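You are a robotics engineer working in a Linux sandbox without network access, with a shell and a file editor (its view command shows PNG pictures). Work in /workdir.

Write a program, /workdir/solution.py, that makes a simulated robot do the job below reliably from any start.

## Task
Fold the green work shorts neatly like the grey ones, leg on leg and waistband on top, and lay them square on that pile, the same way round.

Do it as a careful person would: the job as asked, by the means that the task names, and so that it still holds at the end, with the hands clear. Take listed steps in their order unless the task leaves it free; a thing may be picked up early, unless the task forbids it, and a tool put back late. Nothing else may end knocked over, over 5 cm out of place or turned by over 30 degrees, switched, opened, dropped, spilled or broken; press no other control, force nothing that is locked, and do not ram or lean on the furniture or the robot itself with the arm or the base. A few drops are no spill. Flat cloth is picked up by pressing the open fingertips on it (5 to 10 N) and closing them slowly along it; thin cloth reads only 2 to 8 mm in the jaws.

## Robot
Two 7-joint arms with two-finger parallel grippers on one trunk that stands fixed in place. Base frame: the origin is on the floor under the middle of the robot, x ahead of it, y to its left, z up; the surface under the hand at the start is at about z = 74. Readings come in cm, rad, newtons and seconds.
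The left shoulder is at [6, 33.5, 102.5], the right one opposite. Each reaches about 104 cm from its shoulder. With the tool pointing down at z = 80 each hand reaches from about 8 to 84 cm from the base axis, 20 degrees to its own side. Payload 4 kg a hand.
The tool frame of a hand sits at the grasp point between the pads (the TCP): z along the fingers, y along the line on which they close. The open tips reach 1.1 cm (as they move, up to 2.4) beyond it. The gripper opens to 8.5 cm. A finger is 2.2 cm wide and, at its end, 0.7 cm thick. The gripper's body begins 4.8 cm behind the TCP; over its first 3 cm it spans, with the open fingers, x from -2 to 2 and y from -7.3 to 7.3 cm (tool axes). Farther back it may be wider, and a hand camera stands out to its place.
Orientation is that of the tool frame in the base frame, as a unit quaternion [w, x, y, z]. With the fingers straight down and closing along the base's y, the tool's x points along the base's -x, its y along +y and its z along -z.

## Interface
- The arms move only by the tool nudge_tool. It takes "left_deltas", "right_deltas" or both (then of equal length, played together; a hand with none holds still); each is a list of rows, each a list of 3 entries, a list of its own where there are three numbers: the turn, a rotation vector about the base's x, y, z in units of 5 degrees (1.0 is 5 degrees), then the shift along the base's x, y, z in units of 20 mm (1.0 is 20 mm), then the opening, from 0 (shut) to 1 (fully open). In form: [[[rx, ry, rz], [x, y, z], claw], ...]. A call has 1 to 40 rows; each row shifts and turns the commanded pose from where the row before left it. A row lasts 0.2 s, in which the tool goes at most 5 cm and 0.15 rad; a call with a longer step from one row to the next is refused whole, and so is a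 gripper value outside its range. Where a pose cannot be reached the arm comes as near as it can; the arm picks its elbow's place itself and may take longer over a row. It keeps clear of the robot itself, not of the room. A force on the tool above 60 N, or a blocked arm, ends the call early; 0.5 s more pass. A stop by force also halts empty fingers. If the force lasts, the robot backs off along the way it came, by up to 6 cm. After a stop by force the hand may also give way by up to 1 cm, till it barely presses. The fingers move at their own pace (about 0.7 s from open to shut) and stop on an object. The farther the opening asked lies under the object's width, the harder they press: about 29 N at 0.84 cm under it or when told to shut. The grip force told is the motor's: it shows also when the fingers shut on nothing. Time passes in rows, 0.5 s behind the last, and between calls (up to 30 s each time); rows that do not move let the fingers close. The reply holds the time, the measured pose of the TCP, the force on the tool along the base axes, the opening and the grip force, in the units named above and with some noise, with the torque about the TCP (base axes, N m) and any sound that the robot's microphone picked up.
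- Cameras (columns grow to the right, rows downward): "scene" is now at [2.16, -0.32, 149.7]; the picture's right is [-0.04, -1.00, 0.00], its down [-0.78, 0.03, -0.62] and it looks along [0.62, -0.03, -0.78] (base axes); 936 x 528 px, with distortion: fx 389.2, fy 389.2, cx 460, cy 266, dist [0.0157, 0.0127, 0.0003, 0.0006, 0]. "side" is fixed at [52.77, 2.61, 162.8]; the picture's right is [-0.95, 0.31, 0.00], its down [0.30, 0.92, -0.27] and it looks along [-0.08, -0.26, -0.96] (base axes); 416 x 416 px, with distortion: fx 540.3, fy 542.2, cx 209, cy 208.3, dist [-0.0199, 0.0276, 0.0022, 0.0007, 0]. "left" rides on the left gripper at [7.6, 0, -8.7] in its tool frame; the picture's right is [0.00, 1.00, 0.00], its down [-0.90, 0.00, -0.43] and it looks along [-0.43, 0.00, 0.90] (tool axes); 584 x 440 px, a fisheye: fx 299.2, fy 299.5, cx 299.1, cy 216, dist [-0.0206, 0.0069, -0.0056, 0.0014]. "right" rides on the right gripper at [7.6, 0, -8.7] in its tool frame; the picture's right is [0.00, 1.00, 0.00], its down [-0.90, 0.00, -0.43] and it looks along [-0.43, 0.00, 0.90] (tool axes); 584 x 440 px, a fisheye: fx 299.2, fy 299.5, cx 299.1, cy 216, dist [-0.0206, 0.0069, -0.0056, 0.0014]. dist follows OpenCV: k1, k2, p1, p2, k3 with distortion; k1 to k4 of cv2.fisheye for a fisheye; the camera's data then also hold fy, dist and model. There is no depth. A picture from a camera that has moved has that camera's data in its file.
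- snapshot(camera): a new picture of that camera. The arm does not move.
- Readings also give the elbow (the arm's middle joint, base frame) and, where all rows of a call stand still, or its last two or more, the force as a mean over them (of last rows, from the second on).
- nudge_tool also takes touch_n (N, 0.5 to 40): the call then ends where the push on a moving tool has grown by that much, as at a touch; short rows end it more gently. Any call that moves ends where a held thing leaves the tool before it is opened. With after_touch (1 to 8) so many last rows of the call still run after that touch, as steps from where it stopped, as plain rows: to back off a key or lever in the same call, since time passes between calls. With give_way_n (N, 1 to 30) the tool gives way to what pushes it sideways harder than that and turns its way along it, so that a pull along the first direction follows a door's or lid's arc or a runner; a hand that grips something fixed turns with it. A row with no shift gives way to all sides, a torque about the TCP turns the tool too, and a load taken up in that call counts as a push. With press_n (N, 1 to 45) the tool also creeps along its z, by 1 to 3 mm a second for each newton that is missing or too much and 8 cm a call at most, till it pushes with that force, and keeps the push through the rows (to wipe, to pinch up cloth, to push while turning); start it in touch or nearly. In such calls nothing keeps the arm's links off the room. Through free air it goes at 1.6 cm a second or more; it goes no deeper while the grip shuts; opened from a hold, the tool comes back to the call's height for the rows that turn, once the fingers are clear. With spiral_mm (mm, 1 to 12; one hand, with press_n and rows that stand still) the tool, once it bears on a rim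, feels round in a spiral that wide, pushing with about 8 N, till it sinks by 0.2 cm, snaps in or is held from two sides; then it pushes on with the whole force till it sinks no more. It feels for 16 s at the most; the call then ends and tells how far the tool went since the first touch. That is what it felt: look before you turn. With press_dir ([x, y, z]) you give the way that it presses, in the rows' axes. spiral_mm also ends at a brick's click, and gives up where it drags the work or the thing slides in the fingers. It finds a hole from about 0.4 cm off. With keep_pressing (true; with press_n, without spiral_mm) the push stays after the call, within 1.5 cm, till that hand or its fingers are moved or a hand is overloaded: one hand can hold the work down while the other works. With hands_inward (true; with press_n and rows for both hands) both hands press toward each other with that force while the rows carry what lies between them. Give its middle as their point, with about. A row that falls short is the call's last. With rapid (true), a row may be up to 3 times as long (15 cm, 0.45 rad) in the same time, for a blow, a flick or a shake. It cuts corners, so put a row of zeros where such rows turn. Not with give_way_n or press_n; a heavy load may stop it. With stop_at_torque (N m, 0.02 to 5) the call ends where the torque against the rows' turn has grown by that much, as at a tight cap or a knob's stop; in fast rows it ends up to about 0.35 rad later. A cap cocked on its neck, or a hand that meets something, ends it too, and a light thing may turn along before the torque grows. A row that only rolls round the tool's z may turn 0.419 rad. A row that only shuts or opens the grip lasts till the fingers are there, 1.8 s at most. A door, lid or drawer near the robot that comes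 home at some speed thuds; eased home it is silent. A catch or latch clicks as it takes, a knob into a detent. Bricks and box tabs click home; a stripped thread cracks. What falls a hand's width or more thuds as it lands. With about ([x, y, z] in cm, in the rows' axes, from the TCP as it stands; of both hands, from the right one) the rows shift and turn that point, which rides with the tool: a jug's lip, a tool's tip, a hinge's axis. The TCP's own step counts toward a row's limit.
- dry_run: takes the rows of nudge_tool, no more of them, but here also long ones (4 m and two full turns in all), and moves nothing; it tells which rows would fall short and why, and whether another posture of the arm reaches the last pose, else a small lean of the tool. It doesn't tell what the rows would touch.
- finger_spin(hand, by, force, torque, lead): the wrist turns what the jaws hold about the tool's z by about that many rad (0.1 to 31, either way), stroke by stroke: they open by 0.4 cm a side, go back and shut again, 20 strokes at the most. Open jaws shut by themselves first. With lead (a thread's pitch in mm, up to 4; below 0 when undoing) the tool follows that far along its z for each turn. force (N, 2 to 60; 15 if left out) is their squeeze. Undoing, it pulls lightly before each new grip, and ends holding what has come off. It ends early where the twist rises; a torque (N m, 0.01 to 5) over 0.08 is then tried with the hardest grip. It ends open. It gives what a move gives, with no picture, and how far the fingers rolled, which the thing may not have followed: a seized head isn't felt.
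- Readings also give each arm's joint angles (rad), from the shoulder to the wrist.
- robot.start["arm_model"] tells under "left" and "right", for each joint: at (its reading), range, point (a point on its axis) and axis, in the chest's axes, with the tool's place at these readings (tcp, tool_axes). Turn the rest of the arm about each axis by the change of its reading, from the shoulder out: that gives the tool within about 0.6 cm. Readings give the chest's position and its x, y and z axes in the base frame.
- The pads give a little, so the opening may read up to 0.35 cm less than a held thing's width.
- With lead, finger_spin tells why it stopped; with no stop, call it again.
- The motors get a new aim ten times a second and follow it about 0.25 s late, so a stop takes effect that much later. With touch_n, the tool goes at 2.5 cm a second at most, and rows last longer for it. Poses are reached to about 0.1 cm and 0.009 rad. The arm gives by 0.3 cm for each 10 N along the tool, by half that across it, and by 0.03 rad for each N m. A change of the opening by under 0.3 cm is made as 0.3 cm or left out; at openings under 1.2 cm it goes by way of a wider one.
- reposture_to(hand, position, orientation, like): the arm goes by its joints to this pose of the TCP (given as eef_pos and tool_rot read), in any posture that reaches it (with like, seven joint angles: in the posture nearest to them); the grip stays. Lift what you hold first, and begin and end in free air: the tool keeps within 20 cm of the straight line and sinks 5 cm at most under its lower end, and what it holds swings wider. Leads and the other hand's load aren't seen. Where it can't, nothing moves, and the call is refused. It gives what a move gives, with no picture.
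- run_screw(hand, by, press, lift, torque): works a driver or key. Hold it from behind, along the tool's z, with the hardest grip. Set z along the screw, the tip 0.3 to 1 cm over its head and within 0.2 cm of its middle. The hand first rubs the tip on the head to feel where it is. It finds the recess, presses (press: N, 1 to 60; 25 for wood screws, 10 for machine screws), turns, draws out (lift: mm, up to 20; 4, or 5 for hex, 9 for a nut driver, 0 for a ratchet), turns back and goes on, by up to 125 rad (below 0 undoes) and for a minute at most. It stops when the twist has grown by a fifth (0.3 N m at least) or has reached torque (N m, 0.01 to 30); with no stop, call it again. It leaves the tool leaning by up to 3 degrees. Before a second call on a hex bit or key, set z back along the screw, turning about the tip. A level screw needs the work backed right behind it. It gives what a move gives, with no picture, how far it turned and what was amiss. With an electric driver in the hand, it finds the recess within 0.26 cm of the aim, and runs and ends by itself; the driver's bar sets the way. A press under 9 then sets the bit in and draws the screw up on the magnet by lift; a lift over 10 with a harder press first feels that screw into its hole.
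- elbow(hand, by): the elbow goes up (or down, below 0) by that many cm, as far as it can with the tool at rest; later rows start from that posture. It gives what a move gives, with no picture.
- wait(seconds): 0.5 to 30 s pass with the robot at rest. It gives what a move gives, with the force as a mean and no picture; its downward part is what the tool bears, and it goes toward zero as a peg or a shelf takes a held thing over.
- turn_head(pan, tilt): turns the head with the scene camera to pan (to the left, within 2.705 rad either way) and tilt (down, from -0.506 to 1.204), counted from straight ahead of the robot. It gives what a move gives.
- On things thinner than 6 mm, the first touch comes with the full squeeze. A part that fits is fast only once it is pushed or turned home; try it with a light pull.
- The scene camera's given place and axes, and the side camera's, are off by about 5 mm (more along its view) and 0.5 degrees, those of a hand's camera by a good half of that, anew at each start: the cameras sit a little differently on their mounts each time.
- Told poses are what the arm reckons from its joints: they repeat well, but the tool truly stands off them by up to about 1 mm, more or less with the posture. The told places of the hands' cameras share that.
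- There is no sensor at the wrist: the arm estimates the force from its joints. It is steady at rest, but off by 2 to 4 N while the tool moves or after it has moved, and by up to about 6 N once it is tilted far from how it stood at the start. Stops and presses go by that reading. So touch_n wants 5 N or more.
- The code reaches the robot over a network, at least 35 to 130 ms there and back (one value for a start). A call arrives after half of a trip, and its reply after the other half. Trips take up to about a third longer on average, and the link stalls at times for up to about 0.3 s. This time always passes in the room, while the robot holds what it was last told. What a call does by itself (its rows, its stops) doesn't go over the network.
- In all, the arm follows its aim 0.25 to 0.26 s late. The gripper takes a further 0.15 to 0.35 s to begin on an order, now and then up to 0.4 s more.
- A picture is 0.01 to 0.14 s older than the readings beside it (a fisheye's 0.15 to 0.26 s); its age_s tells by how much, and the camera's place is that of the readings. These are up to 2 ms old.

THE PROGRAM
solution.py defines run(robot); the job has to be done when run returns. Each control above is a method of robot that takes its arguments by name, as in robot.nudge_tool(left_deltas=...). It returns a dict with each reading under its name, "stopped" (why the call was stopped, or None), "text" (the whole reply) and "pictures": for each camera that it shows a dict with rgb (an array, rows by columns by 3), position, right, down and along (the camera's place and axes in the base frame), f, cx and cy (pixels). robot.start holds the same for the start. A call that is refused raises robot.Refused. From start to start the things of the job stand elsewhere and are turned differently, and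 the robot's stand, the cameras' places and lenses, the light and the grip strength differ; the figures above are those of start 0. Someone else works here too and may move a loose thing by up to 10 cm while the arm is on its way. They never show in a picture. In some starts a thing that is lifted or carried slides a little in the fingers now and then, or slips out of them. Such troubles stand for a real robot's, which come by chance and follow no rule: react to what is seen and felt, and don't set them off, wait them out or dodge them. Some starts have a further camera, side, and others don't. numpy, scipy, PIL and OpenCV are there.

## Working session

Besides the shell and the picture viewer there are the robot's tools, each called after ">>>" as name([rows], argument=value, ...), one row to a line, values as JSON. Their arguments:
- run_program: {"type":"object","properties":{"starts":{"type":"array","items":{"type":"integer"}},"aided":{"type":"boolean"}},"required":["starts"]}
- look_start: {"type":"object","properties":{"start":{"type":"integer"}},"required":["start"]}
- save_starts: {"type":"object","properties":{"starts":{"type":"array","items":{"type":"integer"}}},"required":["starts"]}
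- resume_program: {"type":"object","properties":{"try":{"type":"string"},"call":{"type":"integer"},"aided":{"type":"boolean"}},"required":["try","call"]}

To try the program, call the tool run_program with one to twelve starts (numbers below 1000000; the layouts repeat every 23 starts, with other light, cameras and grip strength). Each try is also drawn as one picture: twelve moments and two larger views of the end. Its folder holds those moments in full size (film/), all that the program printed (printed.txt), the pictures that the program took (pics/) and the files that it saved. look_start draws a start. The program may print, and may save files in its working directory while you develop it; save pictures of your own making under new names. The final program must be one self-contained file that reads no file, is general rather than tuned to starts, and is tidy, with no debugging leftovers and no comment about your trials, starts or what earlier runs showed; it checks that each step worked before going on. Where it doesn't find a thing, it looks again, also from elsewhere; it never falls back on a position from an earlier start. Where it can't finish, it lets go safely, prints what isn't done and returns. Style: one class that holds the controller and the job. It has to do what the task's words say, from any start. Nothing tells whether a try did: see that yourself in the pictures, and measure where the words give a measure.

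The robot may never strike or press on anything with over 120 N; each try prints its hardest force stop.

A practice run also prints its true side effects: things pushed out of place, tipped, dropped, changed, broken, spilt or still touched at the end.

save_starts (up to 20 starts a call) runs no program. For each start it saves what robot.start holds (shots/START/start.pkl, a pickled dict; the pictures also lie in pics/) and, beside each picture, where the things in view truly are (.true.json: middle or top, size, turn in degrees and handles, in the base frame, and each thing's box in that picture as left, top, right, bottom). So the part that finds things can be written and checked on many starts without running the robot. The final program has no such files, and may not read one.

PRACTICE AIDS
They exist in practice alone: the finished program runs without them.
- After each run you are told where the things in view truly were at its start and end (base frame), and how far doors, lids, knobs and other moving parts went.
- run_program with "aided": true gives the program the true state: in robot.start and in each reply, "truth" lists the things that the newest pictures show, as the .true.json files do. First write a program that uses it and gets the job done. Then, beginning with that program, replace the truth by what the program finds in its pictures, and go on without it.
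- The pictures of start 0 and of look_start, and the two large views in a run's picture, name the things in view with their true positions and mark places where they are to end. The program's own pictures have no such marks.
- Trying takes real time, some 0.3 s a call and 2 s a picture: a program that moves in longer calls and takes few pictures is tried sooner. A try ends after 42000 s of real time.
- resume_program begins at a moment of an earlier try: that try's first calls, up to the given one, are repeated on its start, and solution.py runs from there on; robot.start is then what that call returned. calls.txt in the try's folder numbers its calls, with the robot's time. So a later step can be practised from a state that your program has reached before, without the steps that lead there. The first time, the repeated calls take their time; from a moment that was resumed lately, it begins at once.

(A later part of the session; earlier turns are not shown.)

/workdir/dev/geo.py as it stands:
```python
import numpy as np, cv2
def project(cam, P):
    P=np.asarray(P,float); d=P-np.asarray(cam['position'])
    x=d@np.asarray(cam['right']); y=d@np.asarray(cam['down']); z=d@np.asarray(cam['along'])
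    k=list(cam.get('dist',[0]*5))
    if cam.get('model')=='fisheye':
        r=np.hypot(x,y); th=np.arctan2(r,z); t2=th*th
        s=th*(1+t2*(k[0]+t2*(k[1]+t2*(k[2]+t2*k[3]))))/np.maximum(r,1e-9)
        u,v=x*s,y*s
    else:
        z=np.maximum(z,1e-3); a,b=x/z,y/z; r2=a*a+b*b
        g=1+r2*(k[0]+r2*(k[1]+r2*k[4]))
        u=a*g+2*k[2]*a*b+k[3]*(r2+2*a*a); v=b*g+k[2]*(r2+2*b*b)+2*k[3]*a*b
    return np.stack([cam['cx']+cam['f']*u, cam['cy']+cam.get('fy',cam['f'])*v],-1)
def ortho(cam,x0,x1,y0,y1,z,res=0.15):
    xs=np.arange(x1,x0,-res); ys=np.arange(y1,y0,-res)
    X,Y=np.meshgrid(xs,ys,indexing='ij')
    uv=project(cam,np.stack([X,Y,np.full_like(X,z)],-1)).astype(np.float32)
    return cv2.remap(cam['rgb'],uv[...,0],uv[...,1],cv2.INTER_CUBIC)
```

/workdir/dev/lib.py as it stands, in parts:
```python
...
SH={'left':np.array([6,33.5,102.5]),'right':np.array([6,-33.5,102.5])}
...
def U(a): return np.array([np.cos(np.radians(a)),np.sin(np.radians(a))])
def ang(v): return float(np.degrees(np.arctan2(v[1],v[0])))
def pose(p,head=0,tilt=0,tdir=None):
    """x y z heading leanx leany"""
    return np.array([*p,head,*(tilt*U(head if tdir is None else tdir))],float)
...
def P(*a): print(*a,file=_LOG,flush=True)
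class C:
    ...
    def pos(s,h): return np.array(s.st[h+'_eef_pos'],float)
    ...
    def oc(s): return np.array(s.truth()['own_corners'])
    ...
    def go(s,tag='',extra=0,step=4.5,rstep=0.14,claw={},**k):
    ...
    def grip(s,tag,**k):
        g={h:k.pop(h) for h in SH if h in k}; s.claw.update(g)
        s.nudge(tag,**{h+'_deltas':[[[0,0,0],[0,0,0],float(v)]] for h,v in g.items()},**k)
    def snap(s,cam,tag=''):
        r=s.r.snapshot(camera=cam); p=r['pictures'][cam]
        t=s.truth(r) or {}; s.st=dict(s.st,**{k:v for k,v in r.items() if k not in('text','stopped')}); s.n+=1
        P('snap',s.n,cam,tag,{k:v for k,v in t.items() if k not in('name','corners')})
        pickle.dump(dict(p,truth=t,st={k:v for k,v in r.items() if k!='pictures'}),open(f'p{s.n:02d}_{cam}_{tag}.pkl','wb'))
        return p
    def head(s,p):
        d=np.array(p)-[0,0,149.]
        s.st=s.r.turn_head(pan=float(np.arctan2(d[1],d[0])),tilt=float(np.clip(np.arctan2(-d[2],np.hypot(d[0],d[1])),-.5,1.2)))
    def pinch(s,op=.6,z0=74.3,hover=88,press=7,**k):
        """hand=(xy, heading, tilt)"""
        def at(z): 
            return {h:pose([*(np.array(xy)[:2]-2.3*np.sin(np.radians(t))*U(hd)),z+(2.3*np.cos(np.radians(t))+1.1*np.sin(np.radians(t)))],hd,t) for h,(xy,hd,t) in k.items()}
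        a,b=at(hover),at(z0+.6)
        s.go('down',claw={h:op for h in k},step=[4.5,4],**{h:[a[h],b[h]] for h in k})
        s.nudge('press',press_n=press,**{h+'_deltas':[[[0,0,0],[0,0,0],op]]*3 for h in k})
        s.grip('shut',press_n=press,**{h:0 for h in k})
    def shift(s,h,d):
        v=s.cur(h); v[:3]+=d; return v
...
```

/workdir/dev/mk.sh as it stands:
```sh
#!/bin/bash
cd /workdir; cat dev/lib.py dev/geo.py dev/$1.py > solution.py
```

View /workdir/out/a.png

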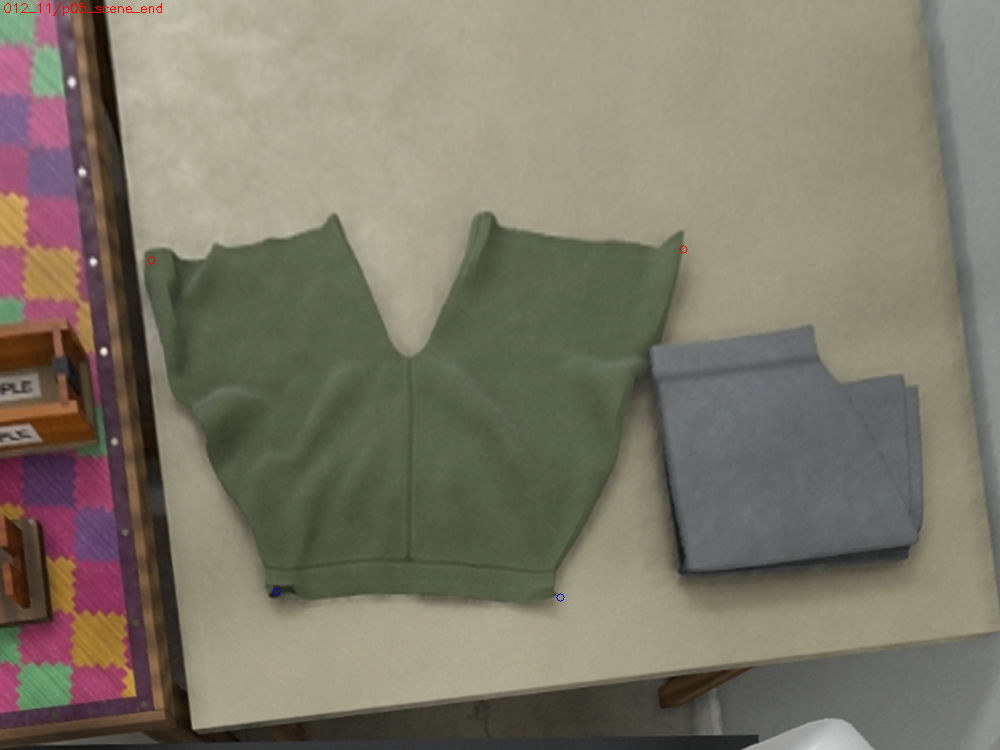

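```bash
cd /workdir; cat dev/e6.py; for s in 126 103; do ls runs/010_start$s; tail -3 runs/010_start$s/calls.txt; done; python dev/top.py 2 0.16 15 105 -65 45 "runs/010_start126/p*_scene_*.pkl" "runs/010_start103/p*_scene_*.pkl"; tail -n 5 runs/010_start126/log.txt
```

```text
def finish(c,away=(0,0,8)):
    c.grip('open',left=.5,right=.5)
    c.go('away',**{h:[c.shift(h,away),PARK[h]] for h in SH})
    c.head([50,0,74]); c.snap('scene','end')
def hang(c,h,z=142,xy=(48,-2)):
    sg=1 if h=='left' else -1
    v=c.shift(h,[0,0,15]); o=OT[h]
    c.go('hang',extra=2,**{h:[v,pose([*xy,z],-sg*35,70)],o:[c.cur(o),PARK[o]]})
def tail(c,h,i=None):
    """lay the lowest part on the table toward the other hand, pinch it"""
    sg=1 if h=='left' else -1; o=OT[h]
    oc=c.oc(); i=int(np.argmin(oc[:,2])) if i is None else i
    L=c.pos(h)[2]-oc[i,2]; v=c.cur(h)
    a=v.copy(); a[:3]=[48,-2-sg*14,74+L-2]; b=v.copy(); b[:3]=[48,-2+sg*22,74+L-32]; b[4:]*=.7; b[3]=-sg*45
    c.go('tail',**{h:[a,b]}); c.head([48,-2,85]); c.snap('scene','tail')
    p=c.oc()[i]; d=c.pos(h)[:2]-p[:2]; d/=np.linalg.norm(d)
    c.pinch(**{o:(p[:2]+1.5*d,0,0)}); return i
def run(robot):
    c=C(robot); v=variant(robot); P('variant',v)
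    oc=c.oc(); g=np.array(c.truth()['centre'])
    c.go('turn',left=pose(c.pos('left'),20),right=pose(c.pos('right'),-20))
    y0=-1
    if v<3:
        c.pinch(left=(oc[3],-90,0),z0=74.8)
        hang(c,'left'); c.head([48,-2,110]); c.st=robot.wait(seconds=1); c.snap('scene','hang')
        p=c.oc()[2]; hd=float(np.clip(ang(np.array([48,-2])-p[:2]),-10,100)); a=rot_of(pose(p,hd,55)).apply([0,0,1])
        c.go('pre',right=pose(p-10*a+[0,0,1],hd,55),claw={'right':.9}); c.snap('right'); p=c.oc()[2]
        c.go('in',right=pose(p+1.0*a+[0,0,.7],hd,55),step=3); c.grip('shut',right=0)
        W=lambda x,z,t:dict(left=pose([x,y0+17,z],-70,t,-15),right=pose([x,y0-17,z],70,t,15))
        def run_(tag,L,**k): c.go(tag,**{h:[W(*w)[h] for w in L] for h in SH},**k)
        run_('level',[(55,128,50)],extra=2); c.snap('scene','level')
        if v==0: run_('lay',[(78,124,55),(76,118,55),(55,97,35),(40,85,15),(30,78.5,0)])
        if v==1: run_('lay',[(32,126,45),(32,112,30),(50,90,20),(72,79,20)])
        if v==2:
            run_('back',[(40,124,50)],extra=2)
            run_('fling',[(50,125,50),(65,125,55),(79,123,60),(74,112,55),(63,101,45),(52,91,30),(42,84,15),(30,78.5,0)],step=[15]*6+[8,5],rstep=.44,rapid=True)
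        finish(c)
    else:
        if v==3:
            c.go('top',left=[pose([*g[:2],95],0),pose([*g[:2],82],0)],claw={'left':.8}); c.grip('shut',left=0); h='left'
            hang(c,h,z=130); c.snap('scene','hang'); tail(c,h)
            c.grip('open',left=.6); c.go('off',left=PARK['left']); h='right'
        if v==4:
            p=oc[1][:2]; d=g[:2]-p; c.pinch(right=(p+1*d/np.linalg.norm(d),0,0)); h='right'
        if v==5:
            c.pinch(left=(oc[3],-90,0),z0=74.8); h='left'
        hang(c,h); c.head([48,-2,110]); c.snap('scene','hang'); tail(c,h,{3:None,4:0,5:1}[v])
        w=26 if v<5 else 30
        W=lambda x,z,t:dict(left=pose([x,y0+w,z],-45,t,0),right=pose([x,y0-w,z],45,t,0))
        def run_(tag,L,**k): c.go(tag,**{h:[W(*w)[h] for w in L] for h in SH},**k)
        run_('level',[(58,130,55)],extra=3); c.head([58,0,105]); c.snap('scene','level')
        run_('lay',[(78,124,55),(76,118,55),(55,97,35),(42,86,10),(33,82,0)])
        finish(c)
calls.txt
film
film.png
log.txt
p01_scene_hang.pkl
p02_scene_tail.pkl
p03_scene_level.pkl
p04_scene_end.pkl
pics
printed.txt
solution.py
19 46.3 s nudge_tool
20 47.6 s turn_head
21 47.8 s snapshot
calls.txt
film
film.png
log.txt
p01_scene_hang.pkl
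p02_scene_tail.pkl
p03_scene_level.pkl
p04_scene_end.pkl
pics
printed.txt
solution.py
19 46.1 s nudge_tool
20 47.4 s turn_head
21 47.4 s snapshot
snap 3 scene level {'centre': [60.0, -0.8, 116.7], 'top_z': 131.8, 'own_corners': [[57.5, 5.2, 88.7], [60.1, -30.6, 128.4], [65.4, 2.0, 104.4], [60.9, 29.0, 127.3]], 'lies_open': 0.19, 'neck': [61.7, 14.7, 113.6]}
[lay] t=41.4 real=282 | l [33.7, 29.1, 82.8] F[3.7, -5.5, 14.7] gap 0.2 | r [33.2, -31.2, 82.0] F[0.5, 4.7, -0.4] gap 0.52 
[open] t=43.8 real=302 | l [34.0, 29.1, 83.0] F[-1.0, 0.5, 1.0] gap 4.28 | r [33.5, -31.2, 82.0] F[-1.0, 0.5, -1.0] gap 4.25 
[away] t=46.3 real=305 | l [39.0, 42.2, 107.0] F[-0.5, -0.5, 0.5] gap 4.28 | r [41.5, -50.1, 107.9] F[-0.9, 0.7, -0.6] gap 4.25 
snap 4 scene end {'centre': [40.7, -0.8, 74.8], 'top_z': 81.8, 'own_corners': [[63.2, 3.8, 74.1], [32.7, -32.3, 74.3], [53.8, 2.4, 77.8], [32.8, 25.0, 81.0]], 'lies_open': 0.56, 'neck': [44.5, 14.6, 74.6]}
```

View /workdir/out/a.png

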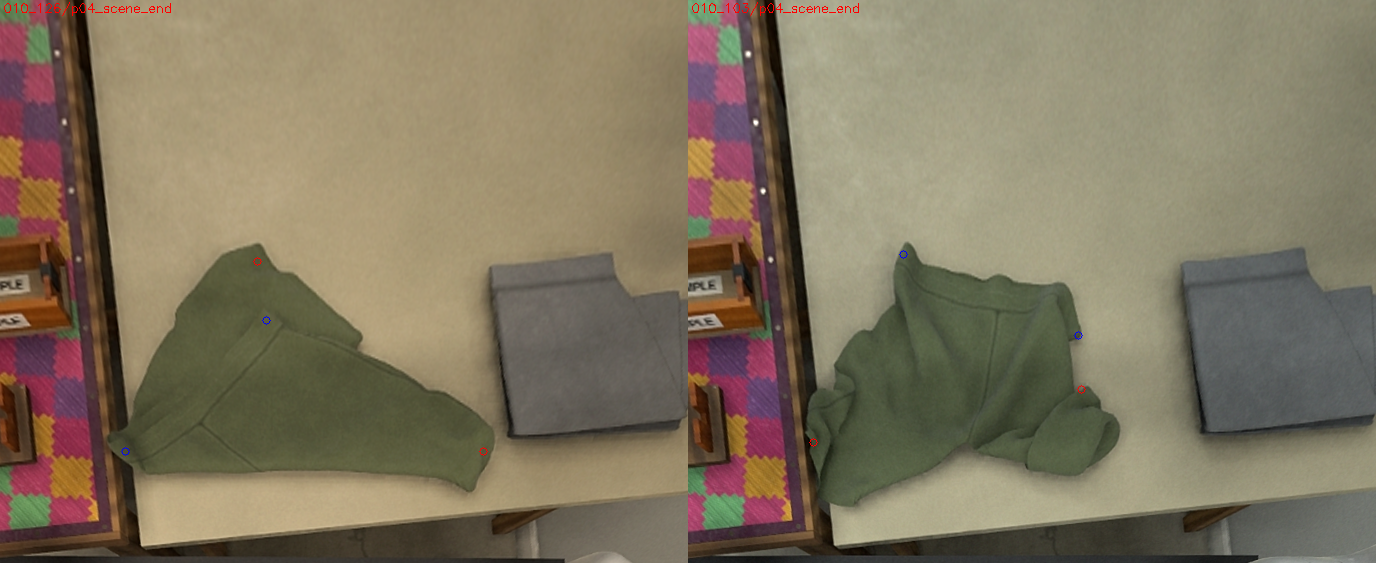

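```bash
cd /workdir; cat runs/010_start126/calls.txt | tail -9
cat >> dev/lib.py <<'EOF'
def auto(h,p,head,lim=70.5,least=0,tdir=None):
    """pose with the least lean away from the shoulder that is in reach"""
    p=np.array(p,float); az=ang(p-SH[h]) if tdir is None else tdir
    for t in np.arange(least,100,1.):
        a=np.array([*(np.sin(np.radians(t))*U(az)),-np.cos(np.radians(t))]); w=p-30.95*a; d=w-SH[h]; r=np.linalg.norm(d)
        if r>lim: continue
        b=np.arccos(np.clip((r*r+31.4**2-42**2)/(2*r*31.4),-1,1))
        bend=np.arccos(np.clip(a@d/r,-1,1))
        if bend-b<1.45: break
    return pose(p,head,t,az)
def azim(h,p): return ang(np.array(p)[:2]-SH[h][:2])
def both(c,tag,L,heads,lim=70.5,least=0,**k):
    """L: list of (left xyz, right xyz)"""
    c.go(tag,**{h:[auto(h,w[i],heads[i],lim,least) for w in L] for i,h in enumerate(SH)},**k)
def pinch1(c,h,xy,head=None,**k):
    v=auto(h,[*xy[:2],77],0); t=np.hypot(*v[4:])
    if t>0 or head is None: head=azim(h,xy)
    c.pinch(**{h:(xy,head,t)},**k)
EOF
cat > dev/e9.py <<'EOF'
def run(robot):
    c=C(robot); c.snap('scene'); 
    c.grip('open',right=.55)
    c.go('up',right=c.shift('right',[0,0,8]))
    p=c.oc()[0][:2]
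    c.go('look',right=auto('right',[p[0]-3,p[1]-2,90],azim('right',p))); c.snap('right','apex')
    pinch1(c,'right',p+[.5,0],op=.55); c.snap('right','held')
    y=-3
    def W(x,z,w=23,dz=5,dx=0): return ([x+dx,y+w,z-dz],[x-dx,y-w,z+dz])
    hs=(-30,45)
    both(c,'lift',[([40,22,100],[58,-10,105]),W(58,131,19)],hs)
    both(c,'taut',[W(58,131,26,5.6)],hs,touch_n=7)
    d=np.linalg.norm(c.pos('left')-c.pos('right')); P('taut',d)
    w=np.sqrt((d-1)**2-100)/2
    both(c,'ease',[W(72,130,w)],hs,extra=2); c.head([65,-3,105]); c.snap('scene','hang'); c.snap('side','hang')
    both(c,'lay',[W(76,126,w),W(72,118,w),W(50,100,w,4,1),W(32,92,w,3,3)],hs)
    c.head([50,0,74]); c.snap('scene','half'); c.snap('left','half'); c.snap('right','half'); c.snap('side','half')
EOF
bash dev/mk.sh e9
```

```text
13 31.2 s nudge_tool
14 35.1 s nudge_tool
15 36.4 s turn_head
16 36.6 s snapshot
17 41.4 s nudge_tool
18 43.8 s nudge_tool
19 46.3 s nudge_tool
20 47.6 s turn_head
21 47.8 s snapshot
```

>>> resume_program(try="010_start126", call=17, aided=true)

```text
start 126: the program ran to its end; ended at 69 s after 21 calls; force stops 0; side effects: ws shorts is still touched; picture: runs/013_start126/film.png
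truly, at the start (base frame, cm): green shorts middle [44.3, -2.2, 77.3], its own corners (two of the hem, then the upper outer ends) [[39.4, -1.7, 74.1], [41.4, -13.4, 74.1], [52.4, -13.4, 74.4], [53.1, 1.7, 74.3]], the middle of its top edge [47.3, -9.5, 74.1], 19% lying open; folded grey shorts middle [50.1, -50.3, 76.4], turned -83.0 degrees; folded grey shorts middle [48.4, -52.0, 74.8], turned -85.0 degrees; notched end middle [34.3, 38.5, 82.5], turned -84.0 degrees; sample box middle [52.6, 40.9, 82.6], turned -84.0 degrees; plain end middle [33.8, 43.3, 82.5], turned -84.0 degrees
truly, at the end (base frame, cm): green shorts middle [47.7, -1.6, 78.2], its own corners (two of the hem, then the upper outer ends) [[29.5, -25.4, 91.4], [72.5, -5.1, 74.1], [63.7, 18.7, 75.3], [35.0, 18.2, 86.6]], the middle of its top edge [45.0, 19.2, 74.2], 56% lying open; notched end middle [34.3, 38.5, 82.5], turned -84.0 degrees; plain end middle [33.8, 43.3, 82.5], turned -84.0 degrees; sample box middle [52.6, 40.9, 82.6], turned -84.0 degrees; folded grey shorts middle [50.1, -50.3, 76.4], turned -83.0 degrees; folded grey shorts middle [48.4, -52.0, 74.8], turned -85.0 degrees; plywood back middle [33.3, 61.4, 81.1], turned -84.0 degrees
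```

```bash
cd /workdir; cut -c1-260 runs/013_start126/log.txt; R=runs/013_start126; python dev/top.py 3 0.18 15 100 -55 45 "r:$R/p*_right_apex.pkl" "r:$R/p*_right_held.pkl" "r:$R/p*_scene_hang.pkl" "$R/p*_scene_half.pkl" "$R/p*_side_half.pkl" "r:$R/p*_right_half.pkl"
```

```text
snap 1 scene  {'centre': [41.2, -0.9, 76.4], 'top_z': 81.6, 'own_corners': [[63.2, 3.8, 74.1], [33.6, -31.1, 79.3], [53.6, 2.4, 77.8], [34.6, 29.4, 80.3]], 'lies_open': 0.52, 'neck': [44.5, 14.6, 74.6]}
[open] t=43.5 real=19 | l [33.7, 29.1, 82.8] F[4.5, -2.7, 17.2] gap 0.2 | r [33.3, -31.3, 82.0] F[-1.4, 0.4, -0.4] gap 4.72 
[up] t=44.5 real=26 | l [33.7, 29.2, 82.8] F[4.4, -3.2, 17.2] gap 0.2 | r [33.0, -31.2, 89.9] F[-1.1, 1.0, -0.8] gap 4.72 
[look] t=47.3 real=41 | l [33.7, 29.2, 82.8] F[4.0, -3.1, 17.8] gap 0.2 | r [60.2, 1.6, 90.0] F[0.5, 0.0, -0.3] gap 4.72 
snap 2 right apex {'centre': [41.0, 0.7, 75.2], 'top_z': 81.2, 'own_corners': [[63.2, 3.7, 74.1], [32.9, -30.5, 74.4], [54.0, 3.2, 77.4], [34.6, 29.4, 80.3]], 'lies_open': 0.55, 'neck': [45.2, 15.9, 74.6]}
[down] t=49.4 real=54 | l [33.7, 29.2, 82.8] F[4.6, -3.4, 16.6] gap 0.2 | r [63.7, 3.7, 77.2] F[-0.6, 0.7, -0.7] gap 4.72 
[press] t=50.6 real=61 | l [33.7, 29.2, 82.8] F[4.4, -3.3, 16.7] gap 0.2 | r [63.7, 3.7, 76.4] F[-1.1, 0.5, 2.4] gap 4.75 
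[shut] t=53.1 real=78 | l [33.7, 29.2, 82.8] F[4.6, -3.3, 16.7] gap 0.2 | r [63.8, 4.0, 76.7] F[-2.4, 2.4, 7.1] gap 0.79 
snap 3 right held {'centre': [41.1, 0.7, 75.2], 'top_z': 81.2, 'own_corners': [[63.5, 3.0, 74.1], [32.9, -30.5, 74.4], [54.2, 3.1, 77.4], [34.6, 29.4, 80.3]], 'lies_open': 0.54, 'neck': [45.6, 15.9, 74.6]}
[lift] t=57.2 real=106 | l [57.2, 16.1, 125.2] F[-0.8, -0.6, 0.3] gap 0.2 | r [58.0, -22.3, 135.3] F[-0.5, 1.6, -0.9] gap 0.36 
[taut] t=59.8 real=122 | l [57.7, 19.6, 125.4] F[-1.0, -5.0, 1.1] gap 0.2 | r [57.9, -25.5, 136.0] F[-0.1, 4.6, -2.3] gap 0.4 stopped in row 2 (left hand): the force on the tool changed by as much
taut 46.3761091511567
[ease] t=61.6 real=132 | l [72.0, 19.2, 125.0] F[0.4, -1.9, 0.0] gap 0.2 | r [72.1, -25.2, 135.0] F[-0.6, 3.0, -2.0] gap 0.4 
snap 4 scene hang {'centre': [72.3, -3.0, 103.9], 'top_z': 134.9, 'own_corners': [[74.1, -25.5, 132.6], [73.3, -4.9, 74.1], [71.4, 17.0, 86.4], [73.2, 17.9, 122.9]], 'lies_open': 0.15, 'neck': [71.2, 17.8, 103.7]}
snap 5 side hang {'centre': [72.8, -3.1, 103.8], 'top_z': 134.9, 'own_corners': [[74.1, -25.5, 132.6], [73.3, -4.9, 74.1], [74.0, 16.7, 86.4], [73.2, 17.9, 122.9]], 'lies_open': 0.13, 'neck': [72.1, 17.8, 103.6]}
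[lay] t=67.2 real=165 | l [35.0, 19.2, 89.0] F[0.0, -2.8, 1.5] gap 0.2 | r [28.9, -25.2, 95.0] F[1.0, 1.3, 0.1] gap 0.36 
snap 6 scene half {'centre': [47.7, -1.6, 78.2], 'top_z': 94.3, 'own_corners': [[29.5, -25.4, 91.4], [72.5, -5.1, 74.1], [63.7, 18.7, 75.3], [35.0, 18.2, 86.6]], 'lies_open': 0.56, 'neck': [45.0, 19.2, 74.2]}
snap 7 left half {'centre': [47.7, -1.6, 78.2], 'top_z': 94.3, 'own_corners': [[29.5, -25.4, 91.4], [72.5, -5.1, 74.1], [63.7, 18.7, 75.3], [35.0, 18.2, 86.6]], 'lies_open': 0.56, 'neck': [45.0, 19.2, 74.2]}
snap 8 right half {'centre': [47.7, -1.6, 78.2], 'top_z': 94.3, 'own_corners': [[29.5, -25.4, 91.4], [72.5, -5.1, 74.1], [63.7, 18.7, 75.3], [35.0, 18.2, 86.6]], 'lies_open': 0.56, 'neck': [45.0, 19.2, 74.2]}
snap 9 side half {'centre': [47.7, -1.6, 78.2], 'top_z': 94.3, 'own_corners': [[29.5, -25.4, 91.4], [72.5, -5.1, 74.1], [63.7, 18.7, 75.3], [35.0, 18.2, 86.6]], 'lies_open': 0.56, 'neck': [45.0, 19.2, 74.2]}
```

View /workdir/out/a.png

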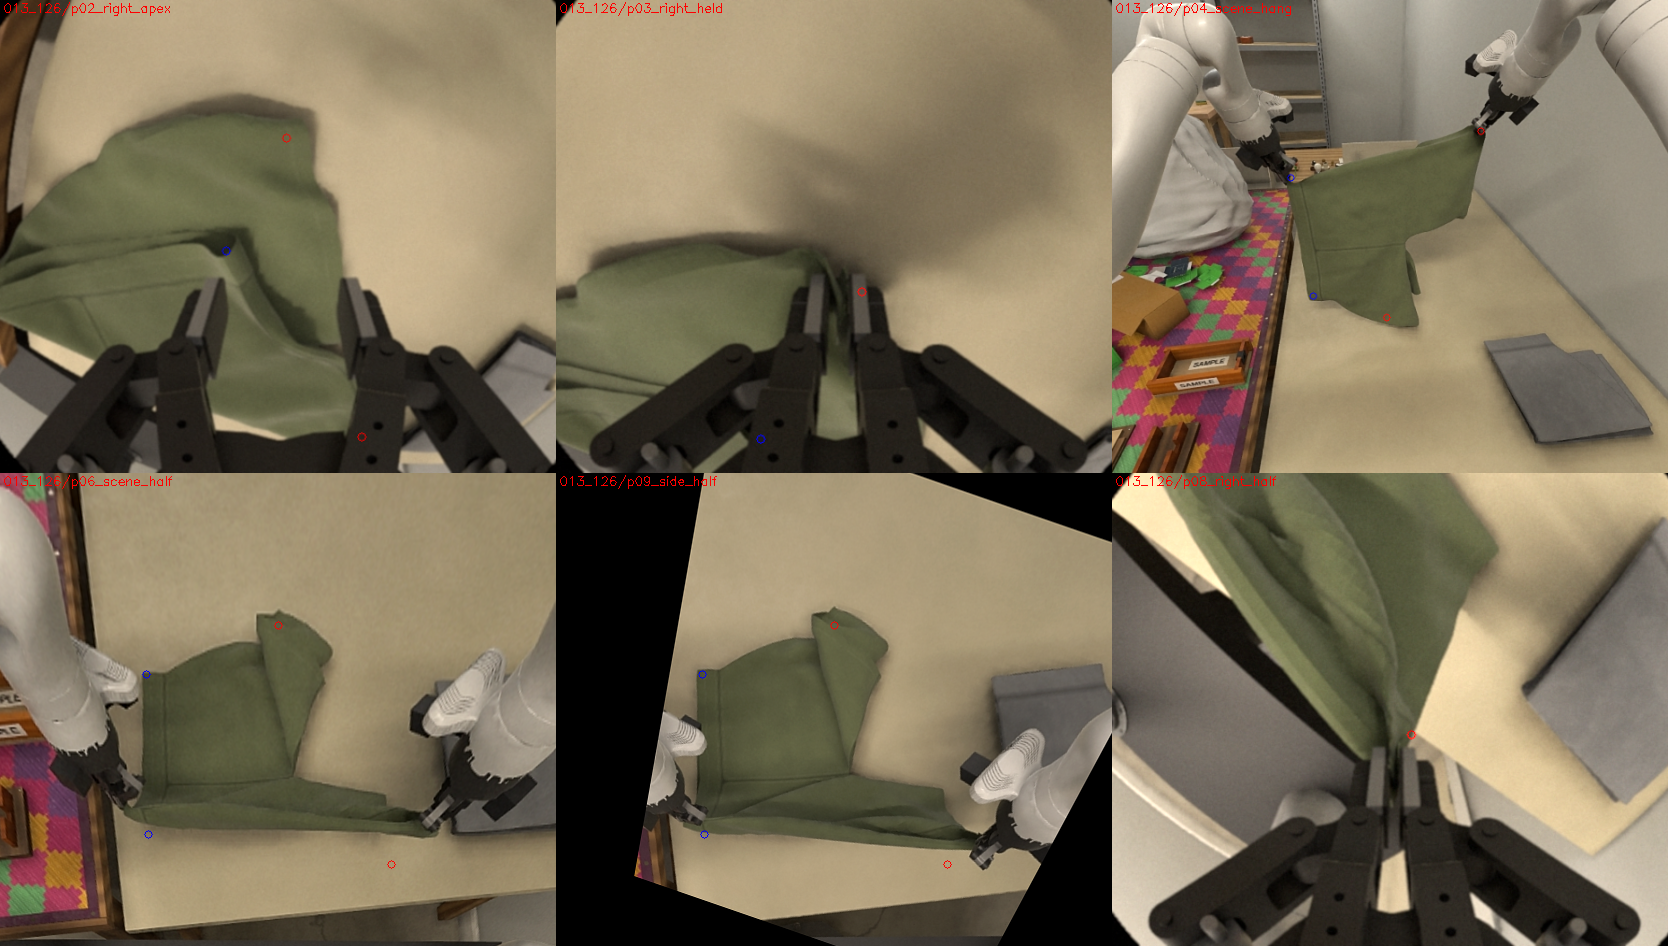

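```bash
cd /workdir; tail -14 runs/013_start126/calls.txt
cat > dev/e10.py <<'EOF'
def run(robot):
    c=C(robot); y=-4; hs=(-30,45)
    def W(x,z,dz,dx=0):
        w=np.sqrt(22.7**2-dz*dz-dx*dx); return ([x+dx,y+w,z-dz],[x-dx,y-w,z+dz])
    for k,dz in enumerate((0,-5,-10)):
        both(c,'hang',[W(55,120,dz),W(72,133,dz)] if k else [W(72,133,dz)],hs,extra=1); c.head([65,-3,105]); c.snap('scene',f'hang{k}')
        both(c,'lay',[W(78,129,dz),W(74,122,dz),W(66,115,dz),W(56,107,4),W(46,100,4,1),W(31,92,3,3)],hs)
        c.head([50,0,74]); c.snap('scene',f'half{k}')
EOF
bash dev/mk.sh e10
```

```text
25 53.1 s nudge_tool
26 53.2 s snapshot
27 57.2 s nudge_tool
28 59.8 s nudge_tool
29 61.6 s nudge_tool
30 62.8 s turn_head
31 62.9 s snapshot
32 63.1 s snapshot
33 67.2 s nudge_tool
34 68.6 s turn_head
35 68.7 s snapshot
36 68.8 s snapshot
37 69.0 s snapshot
38 69.1 s snapshot
```

>>> resume_program(try="013_start126", call=28, aided=true)

```text
start 126: the program ran to its end; ended at 93 s after 18 calls; force stops 0; side effects: ws shorts is still touched; picture: runs/014_start126/film.png
truly, at the start (base frame, cm): green shorts middle [44.3, -2.2, 77.3], its own corners (two of the hem, then the upper outer ends) [[39.4, -1.7, 74.1], [41.4, -13.4, 74.1], [52.4, -13.4, 74.4], [53.1, 1.7, 74.3]], the middle of its top edge [47.3, -9.5, 74.1], 19% lying open; folded grey shorts middle [50.1, -50.3, 76.4], turned -83.0 degrees; folded grey shorts middle [48.4, -52.0, 74.8], turned -85.0 degrees; notched end middle [34.3, 38.5, 82.5], turned -84.0 degrees; sample box middle [52.6, 40.9, 82.6], turned -84.0 degrees; plain end middle [33.8, 43.3, 82.5], turned -84.0 degrees
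truly, at the end (base frame, cm): green shorts middle [46.4, -1.0, 78.2], its own corners (two of the hem, then the upper outer ends) [[28.5, -26.1, 91.2], [74.3, -8.1, 74.1], [61.3, 14.9, 75.2], [33.0, 17.9, 86.6]], the middle of its top edge [43.5, 18.5, 74.2], 57% lying open; notched end middle [34.3, 38.5, 82.5], turned -84.0 degrees; plain end middle [33.8, 43.3, 82.5], turned -84.0 degrees; sample box middle [52.6, 40.9, 82.6], turned -84.0 degrees; folded grey shorts middle [50.1, -50.3, 76.4], turned -83.0 degrees; folded grey shorts middle [48.4, -52.0, 74.8], turned -85.0 degrees; plywood back middle [33.3, 61.4, 81.1], turned -84.0 degrees
```

```bash
cd /workdir; R=$(ls -d runs/* | tail -1); echo $R; cut -c1-260 $R/log.txt; python dev/top.py 3 0.18 15 100 -55 45 "r:$R/p*hang0.pkl" "r:$R/p*hang1.pkl" "r:$R/p*hang2.pkl" "$R/p*half0.pkl" "$R/p*half1.pkl" "$R/p*half2.pkl"
```

```text
runs/014_start126
[hang] t=61.4 real=10 | l [72.0, 18.7, 132.9] F[0.3, -1.1, -0.5] gap 0.16 | r [72.1, -26.8, 133.0] F[-0.1, 2.4, -1.2] gap 0.36 
snap 1 scene hang0 {'centre': [73.2, -0.1, 107.2], 'top_z': 132.8, 'own_corners': [[74.0, -27.0, 130.4], [77.8, -8.2, 74.1], [73.8, 23.8, 94.7], [73.4, 17.6, 130.9]], 'lies_open': 0.14, 'neck': [71.4, 21.1, 111.6]}
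[lay] t=67.2 real=50 | l [33.9, 18.4, 89.0] F[-0.2, -3.3, 1.6] gap 0.2 | r [27.9, -26.3, 95.0] F[1.1, 1.9, -0.5] gap 0.36 
snap 2 scene half0 {'centre': [46.7, -2.9, 78.2], 'top_z': 94.4, 'own_corners': [[28.2, -26.1, 91.3], [74.1, -11.6, 75.4], [61.5, 19.7, 75.6], [33.5, 17.5, 86.6]], 'lies_open': 0.62, 'neck': [42.9, 18.8, 74.2]}
[hang] t=72.6 real=87 | l [72.1, 18.2, 138.1] F[-0.8, -1.9, -1.9] gap 0.16 | r [72.0, -26.1, 128.1] F[-1.3, 2.5, -0.7] gap 0.36 
snap 3 scene hang1 {'centre': [73.2, 3.9, 108.5], 'top_z': 136.2, 'own_corners': [[74.0, -26.1, 125.2], [77.9, -3.8, 74.1], [79.9, 24.4, 100.9], [73.5, 16.9, 136.0]], 'lies_open': 0.16, 'neck': [75.3, 22.9, 117.2]}
[lay] t=78.9 real=129 | l [33.9, 18.4, 89.2] F[0.6, -1.4, 0.4] gap 0.2 | r [28.0, -26.3, 95.0] F[0.7, 3.4, -1.8] gap 0.36 
snap 4 scene half1 {'centre': [46.1, -1.6, 78.1], 'top_z': 94.3, 'own_corners': [[28.4, -26.0, 91.3], [74.8, -11.5, 74.5], [57.1, 22.7, 75.6], [33.3, 17.7, 86.6]], 'lies_open': 0.6, 'neck': [39.3, 19.2, 74.2]}
[hang] t=84.5 real=164 | l [72.0, 16.4, 142.8] F[-0.9, -1.4, -1.8] gap 0.16 | r [72.0, -24.4, 123.0] F[-2.1, 1.3, -0.8] gap 0.36 
snap 5 scene hang2 {'centre': [74.0, 7.0, 110.8], 'top_z': 141.4, 'own_corners': [[74.0, -24.0, 120.0], [78.2, 7.3, 74.5], [81.1, 18.9, 106.0], [73.5, 15.2, 140.8]], 'lies_open': 0.15, 'neck': [77.5, 20.7, 122.4]}
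[lay] t=91.1 real=203 | l [33.9, 18.3, 89.1] F[-0.2, -2.6, 1.3] gap 0.2 | r [27.9, -26.4, 94.9] F[0.6, 3.0, -1.1] gap 0.36 
snap 6 scene half2 {'centre': [46.4, -1.0, 78.2], 'top_z': 94.1, 'own_corners': [[28.5, -26.1, 91.2], [74.3, -8.1, 74.1], [61.3, 14.9, 75.2], [33.0, 17.9, 86.6]], 'lies_open': 0.57, 'neck': [43.5, 18.5, 74.2]}
```

View /workdir/out/a.png

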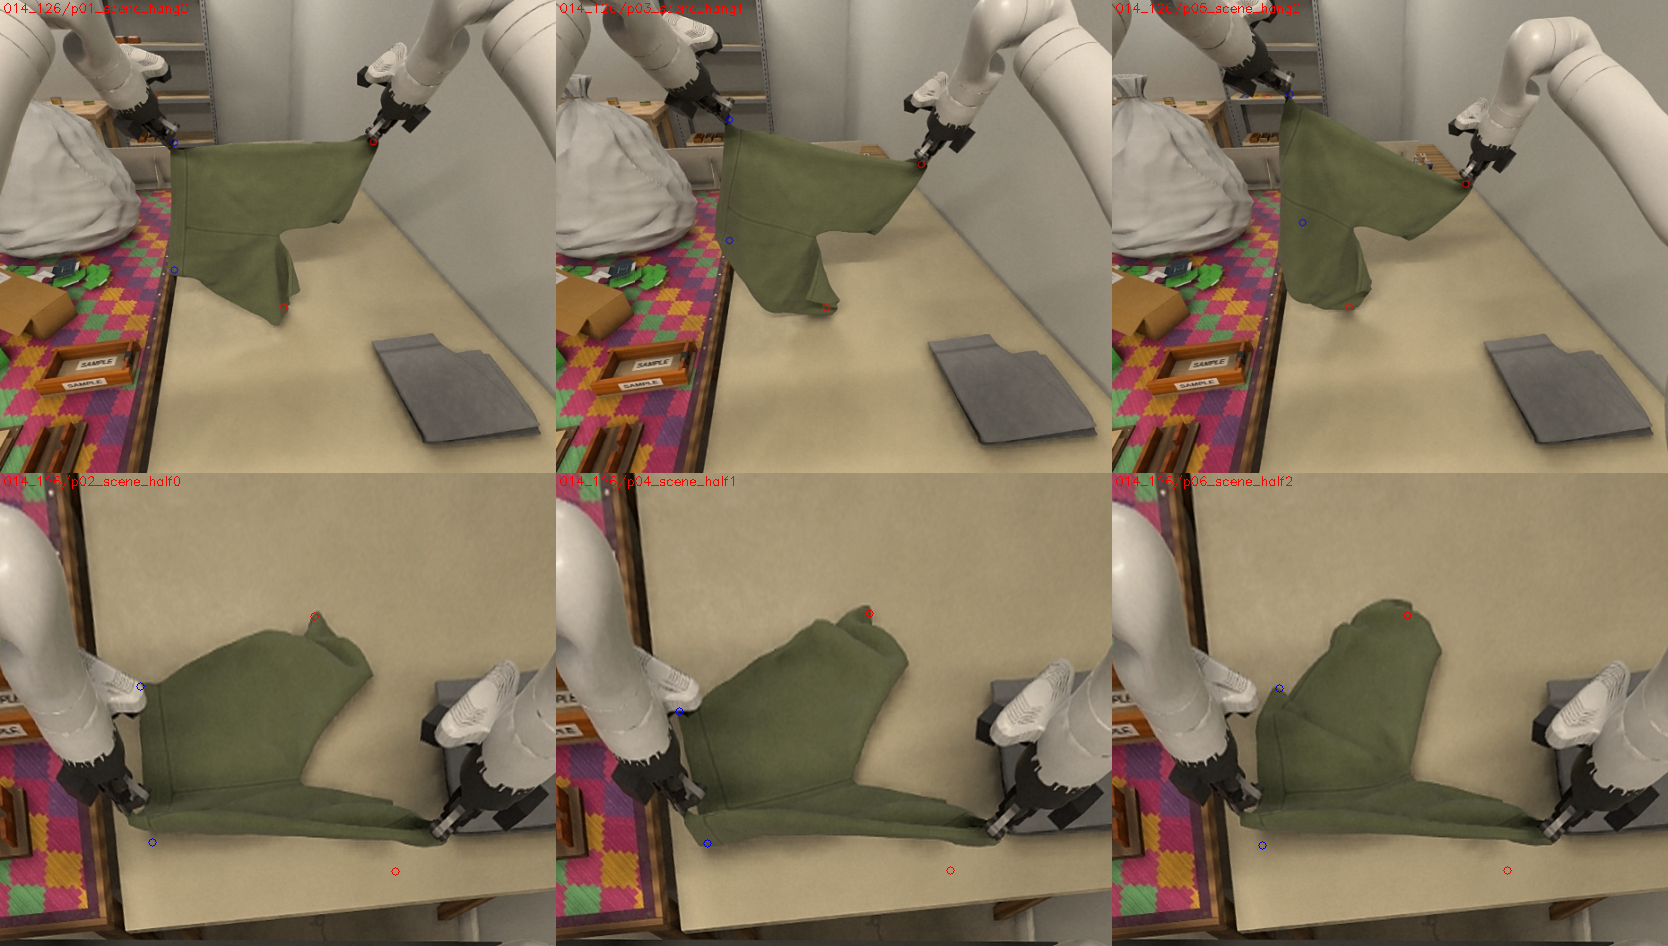

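```bash
cd /workdir; sed -n 28,37p runs/014_start126/calls.txt
cat > dev/e11.py <<'EOF'
def run(robot):
    c=C(robot); y=-4; hs=(-30,45)
    both(c,'down',[([26,18,82],[26,-27.3,84]),([24,17.5,77.5],[27,-27.7,77.5])],hs)
    c.grip('open',left=.5,right=.5)
    c.go('up',**{h:c.shift(h,[0,0,10]) for h in SH})
    c.head([50,0,74]); c.snap('scene','flat'); c.snap('side','flat'); oc=c.oc()
    W3,H0=oc[2][:2],oc[1][:2]
    c.go('look',left=pose([*(W3+[-1,0]),90],-90),right=auto('right',[*(H0+[-3,0]),90],azim('right',H0))); c.snap('left','far'); c.snap('right','far')
EOF
bash dev/mk.sh e11
```

```text
28 59.8 s nudge_tool
29 61.4 s nudge_tool
30 62.6 s turn_head
31 62.7 s snapshot
32 67.2 s nudge_tool
33 68.6 s turn_head
34 68.7 s snapshot
35 72.6 s nudge_tool
36 74.0 s turn_head
37 74.1 s snapshot
```

>>> resume_program(try="014_start126", call=32, aided=true)

```text
start 126: the program crashed; ended at 71 s after 1 calls; force stops 0; side effects: ws shorts is still touched; picture: runs/015_start126/film.png
truly, at the start (base frame, cm): green shorts middle [44.3, -2.2, 77.3], its own corners (two of the hem, then the upper outer ends) [[39.4, -1.7, 74.1], [41.4, -13.4, 74.1], [52.4, -13.4, 74.4], [53.1, 1.7, 74.3]], the middle of its top edge [47.3, -9.5, 74.1], 19% lying open; folded grey shorts middle [50.1, -50.3, 76.4], turned -83.0 degrees; folded grey shorts middle [48.4, -52.0, 74.8], turned -85.0 degrees; notched end middle [34.3, 38.5, 82.5], turned -84.0 degrees; sample box middle [52.6, 40.9, 82.6], turned -84.0 degrees; plain end middle [33.8, 43.3, 82.5], turned -84.0 degrees
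truly, at the end (base frame, cm): green shorts middle [44.1, -2.5, 74.9], its own corners (two of the hem, then the upper outer ends) [[27.1, -27.3, 76.9], [73.6, -12.3, 75.4], [58.5, 20.9, 76.1], [23.6, 16.9, 75.1]], the middle of its top edge [40.8, 19.4, 74.2], 70% lying open; notched end middle [34.3, 38.5, 82.5], turned -84.0 degrees; plain end middle [33.8, 43.3, 82.5], turned -84.0 degrees; folded grey shorts middle [50.1, -50.3, 76.4], turned -83.0 degrees; folded grey shorts middle [48.4, -52.0, 74.8], turned -85.0 degrees; sample box middle [52.6, 40.9, 82.6], turned -84.0 degrees; plywood back middle [33.3, 61.4, 81.1], turned -84.0 degrees
Traceback (most recent call last):
  File "solution.py", line 120, in run
    both(c,'down',[([26,18,82],[26,-27.3,84]),([24,17.5,77.5],[27,-27.7,77.5])],hs)
    ~~~~^^^^^^^^^^^^^^^^^^^^^^^^^^^^^^^^^^^^^^^^^^^^^^^^^^^^^^^^^^^^^^^^^^^^^^^^^^^
  File "solution.py", line 94, in both
    c.go(tag,**{h:[auto(h,w[i],heads[i],lim,least) for w in L] for i,h in enumerate(SH)},**k)
    ~~~~^^^^^^^^^^^^^^^^^^^^^^^^^^^^^^^^^^^^^^^^^^^^^^^^^^^^^^^^^^^^^^^^^^^^^^^^^^^^^^^^^^^^^
  File "solution.py", line 54, in go
    s.nudge(tag,**{a+'_deltas':b[i:i+40] for a,b in rows.items()},**k)
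    ~~~~~~~^^^^^^^^^^^^^^^^^^^^^^^^^^^^^^^^^^^^^^^^^^^^^^^^^^^^^^^^^^^
  File "solution.py", line 37, in nudge
    s.st=s.r.nudge_tool(**k); s.log(tag); return s.st
                              ~~~~~^^^^^
  File "solution.py", line 31, in log
    if any('reach' in l for l in w) and 'shut' not in tag: raise RuntimeError('short')
                                                           ^^^^^^^^^^^^^^^^^^^^^^^^^^^
RuntimeError: short
```

```bash
cd /workdir; R=$(ls -d runs/* | tail -1); echo $R; cut -c1-260 $R/log.txt; tail -1 $R/calls.txt; python dev/top.py 2 0.15 15 90 -55 45 "$R/p*scene_flat.pkl" "$R/p*side_flat.pkl" "r:$R/p*left_far.pkl" "r:$R/p*right_far.pkl"
```

```text
runs/015_start126
[down] t=70.4 real=22 | l [24.2, 17.6, 77.7] F[0.6, -0.3, 5.6] gap 0.2 | r [26.8, -27.4, 80.6] F[-0.5, 1.8, 0.8] gap 0.36  right hand out of reach, approached as far as the arm can: row 5 (row 5: joint 4 at its end (1 is at the shoulder); short by 3.1 cm and 0
33 70.4 s nudge_tool
```

View /workdir/out/a.png

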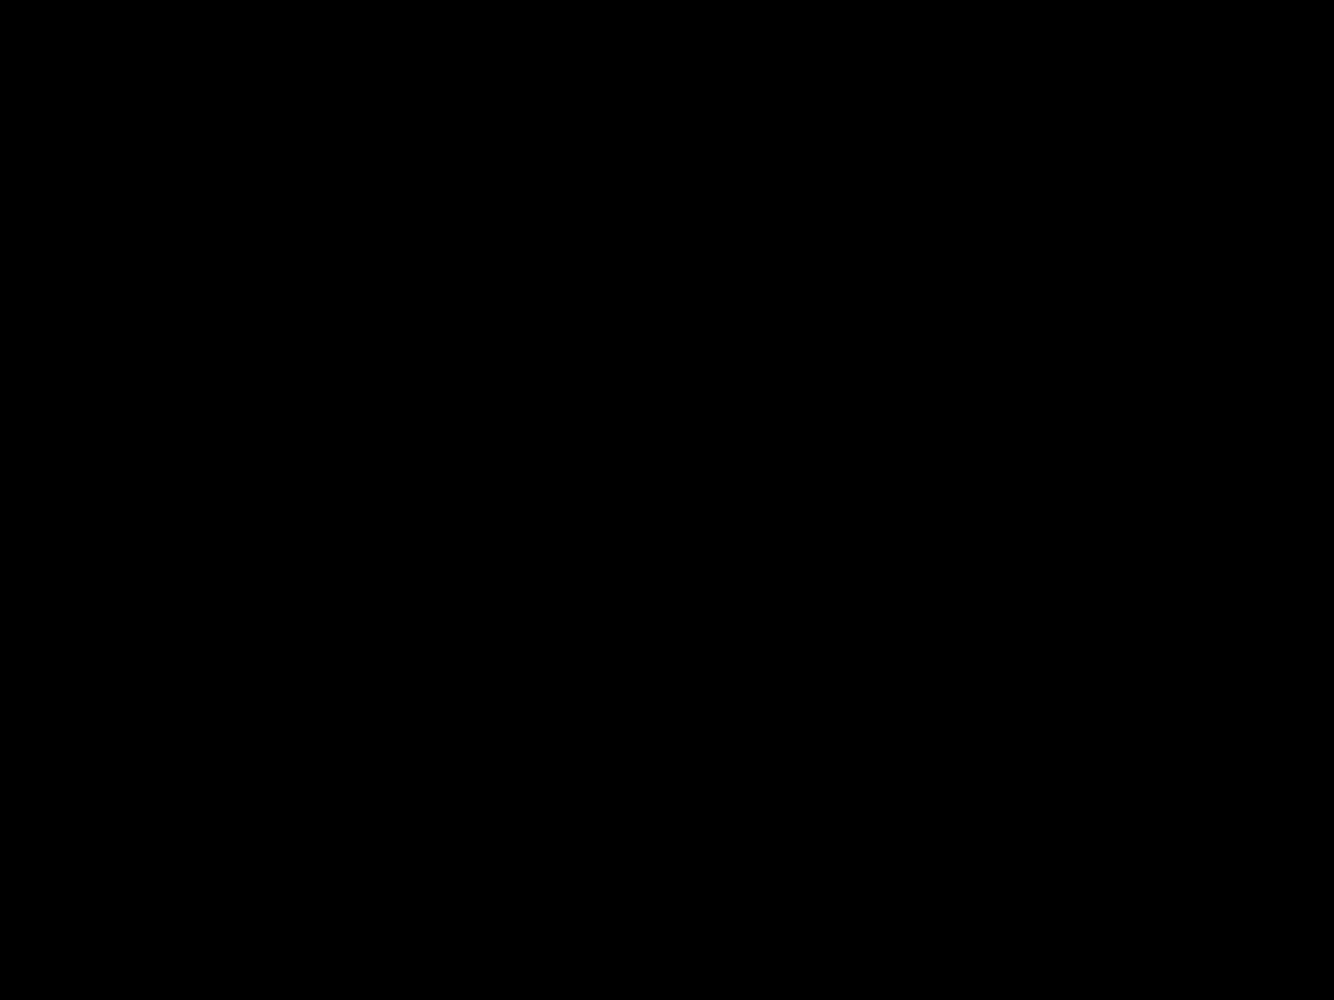

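```bash
cd /workdir; python - <<'EOF'
s=open('dev/lib.py').read()
s=s.replace("""    for t in np.arange(least,100,1.):
        a=""","""    for t in sorted(np.arange(-30,100,1.),key=lambda t:abs(t-least)):
        a=""").replace("if r>lim: continue","if r>lim or r<26: continue")
open('dev/lib.py','w').write(s)
EOF
bash dev/mk.sh e11
```

```text
(no output)
```

>>> resume_program(try="014_start126", call=32, aided=true)

```text
start 126: the program ran to its end; ended at 77 s after 9 calls; force stops 0; side effects: none; picture: runs/016_start126/film.png
truly, at the start (base frame, cm): green shorts middle [44.3, -2.2, 77.3], its own corners (two of the hem, then the upper outer ends) [[39.4, -1.7, 74.1], [41.4, -13.4, 74.1], [52.4, -13.4, 74.4], [53.1, 1.7, 74.3]], the middle of its top edge [47.3, -9.5, 74.1], 19% lying open; folded grey shorts middle [50.1, -50.3, 76.4], turned -83.0 degrees; folded grey shorts middle [48.4, -52.0, 74.8], turned -85.0 degrees; notched end middle [34.3, 38.5, 82.5], turned -84.0 degrees; sample box middle [52.6, 40.9, 82.6], turned -84.0 degrees; plain end middle [33.8, 43.3, 82.5], turned -84.0 degrees
truly, at the end (base frame, cm): green shorts middle [44.0, -2.7, 74.8], its own corners (two of the hem, then the upper outer ends) [[26.4, -27.6, 74.7], [73.6, -12.3, 75.4], [58.4, 20.9, 76.1], [22.5, 16.2, 75.4]], the middle of its top edge [40.7, 19.4, 74.2], 74% lying open; sample box middle [52.6, 40.9, 82.6], turned -84.0 degrees; notched end middle [34.3, 38.5, 82.5], turned -84.0 degrees; plain end middle [33.8, 43.3, 82.5], turned -84.0 degrees; folded grey shorts middle [50.1, -50.3, 76.4], turned -83.0 degrees
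```

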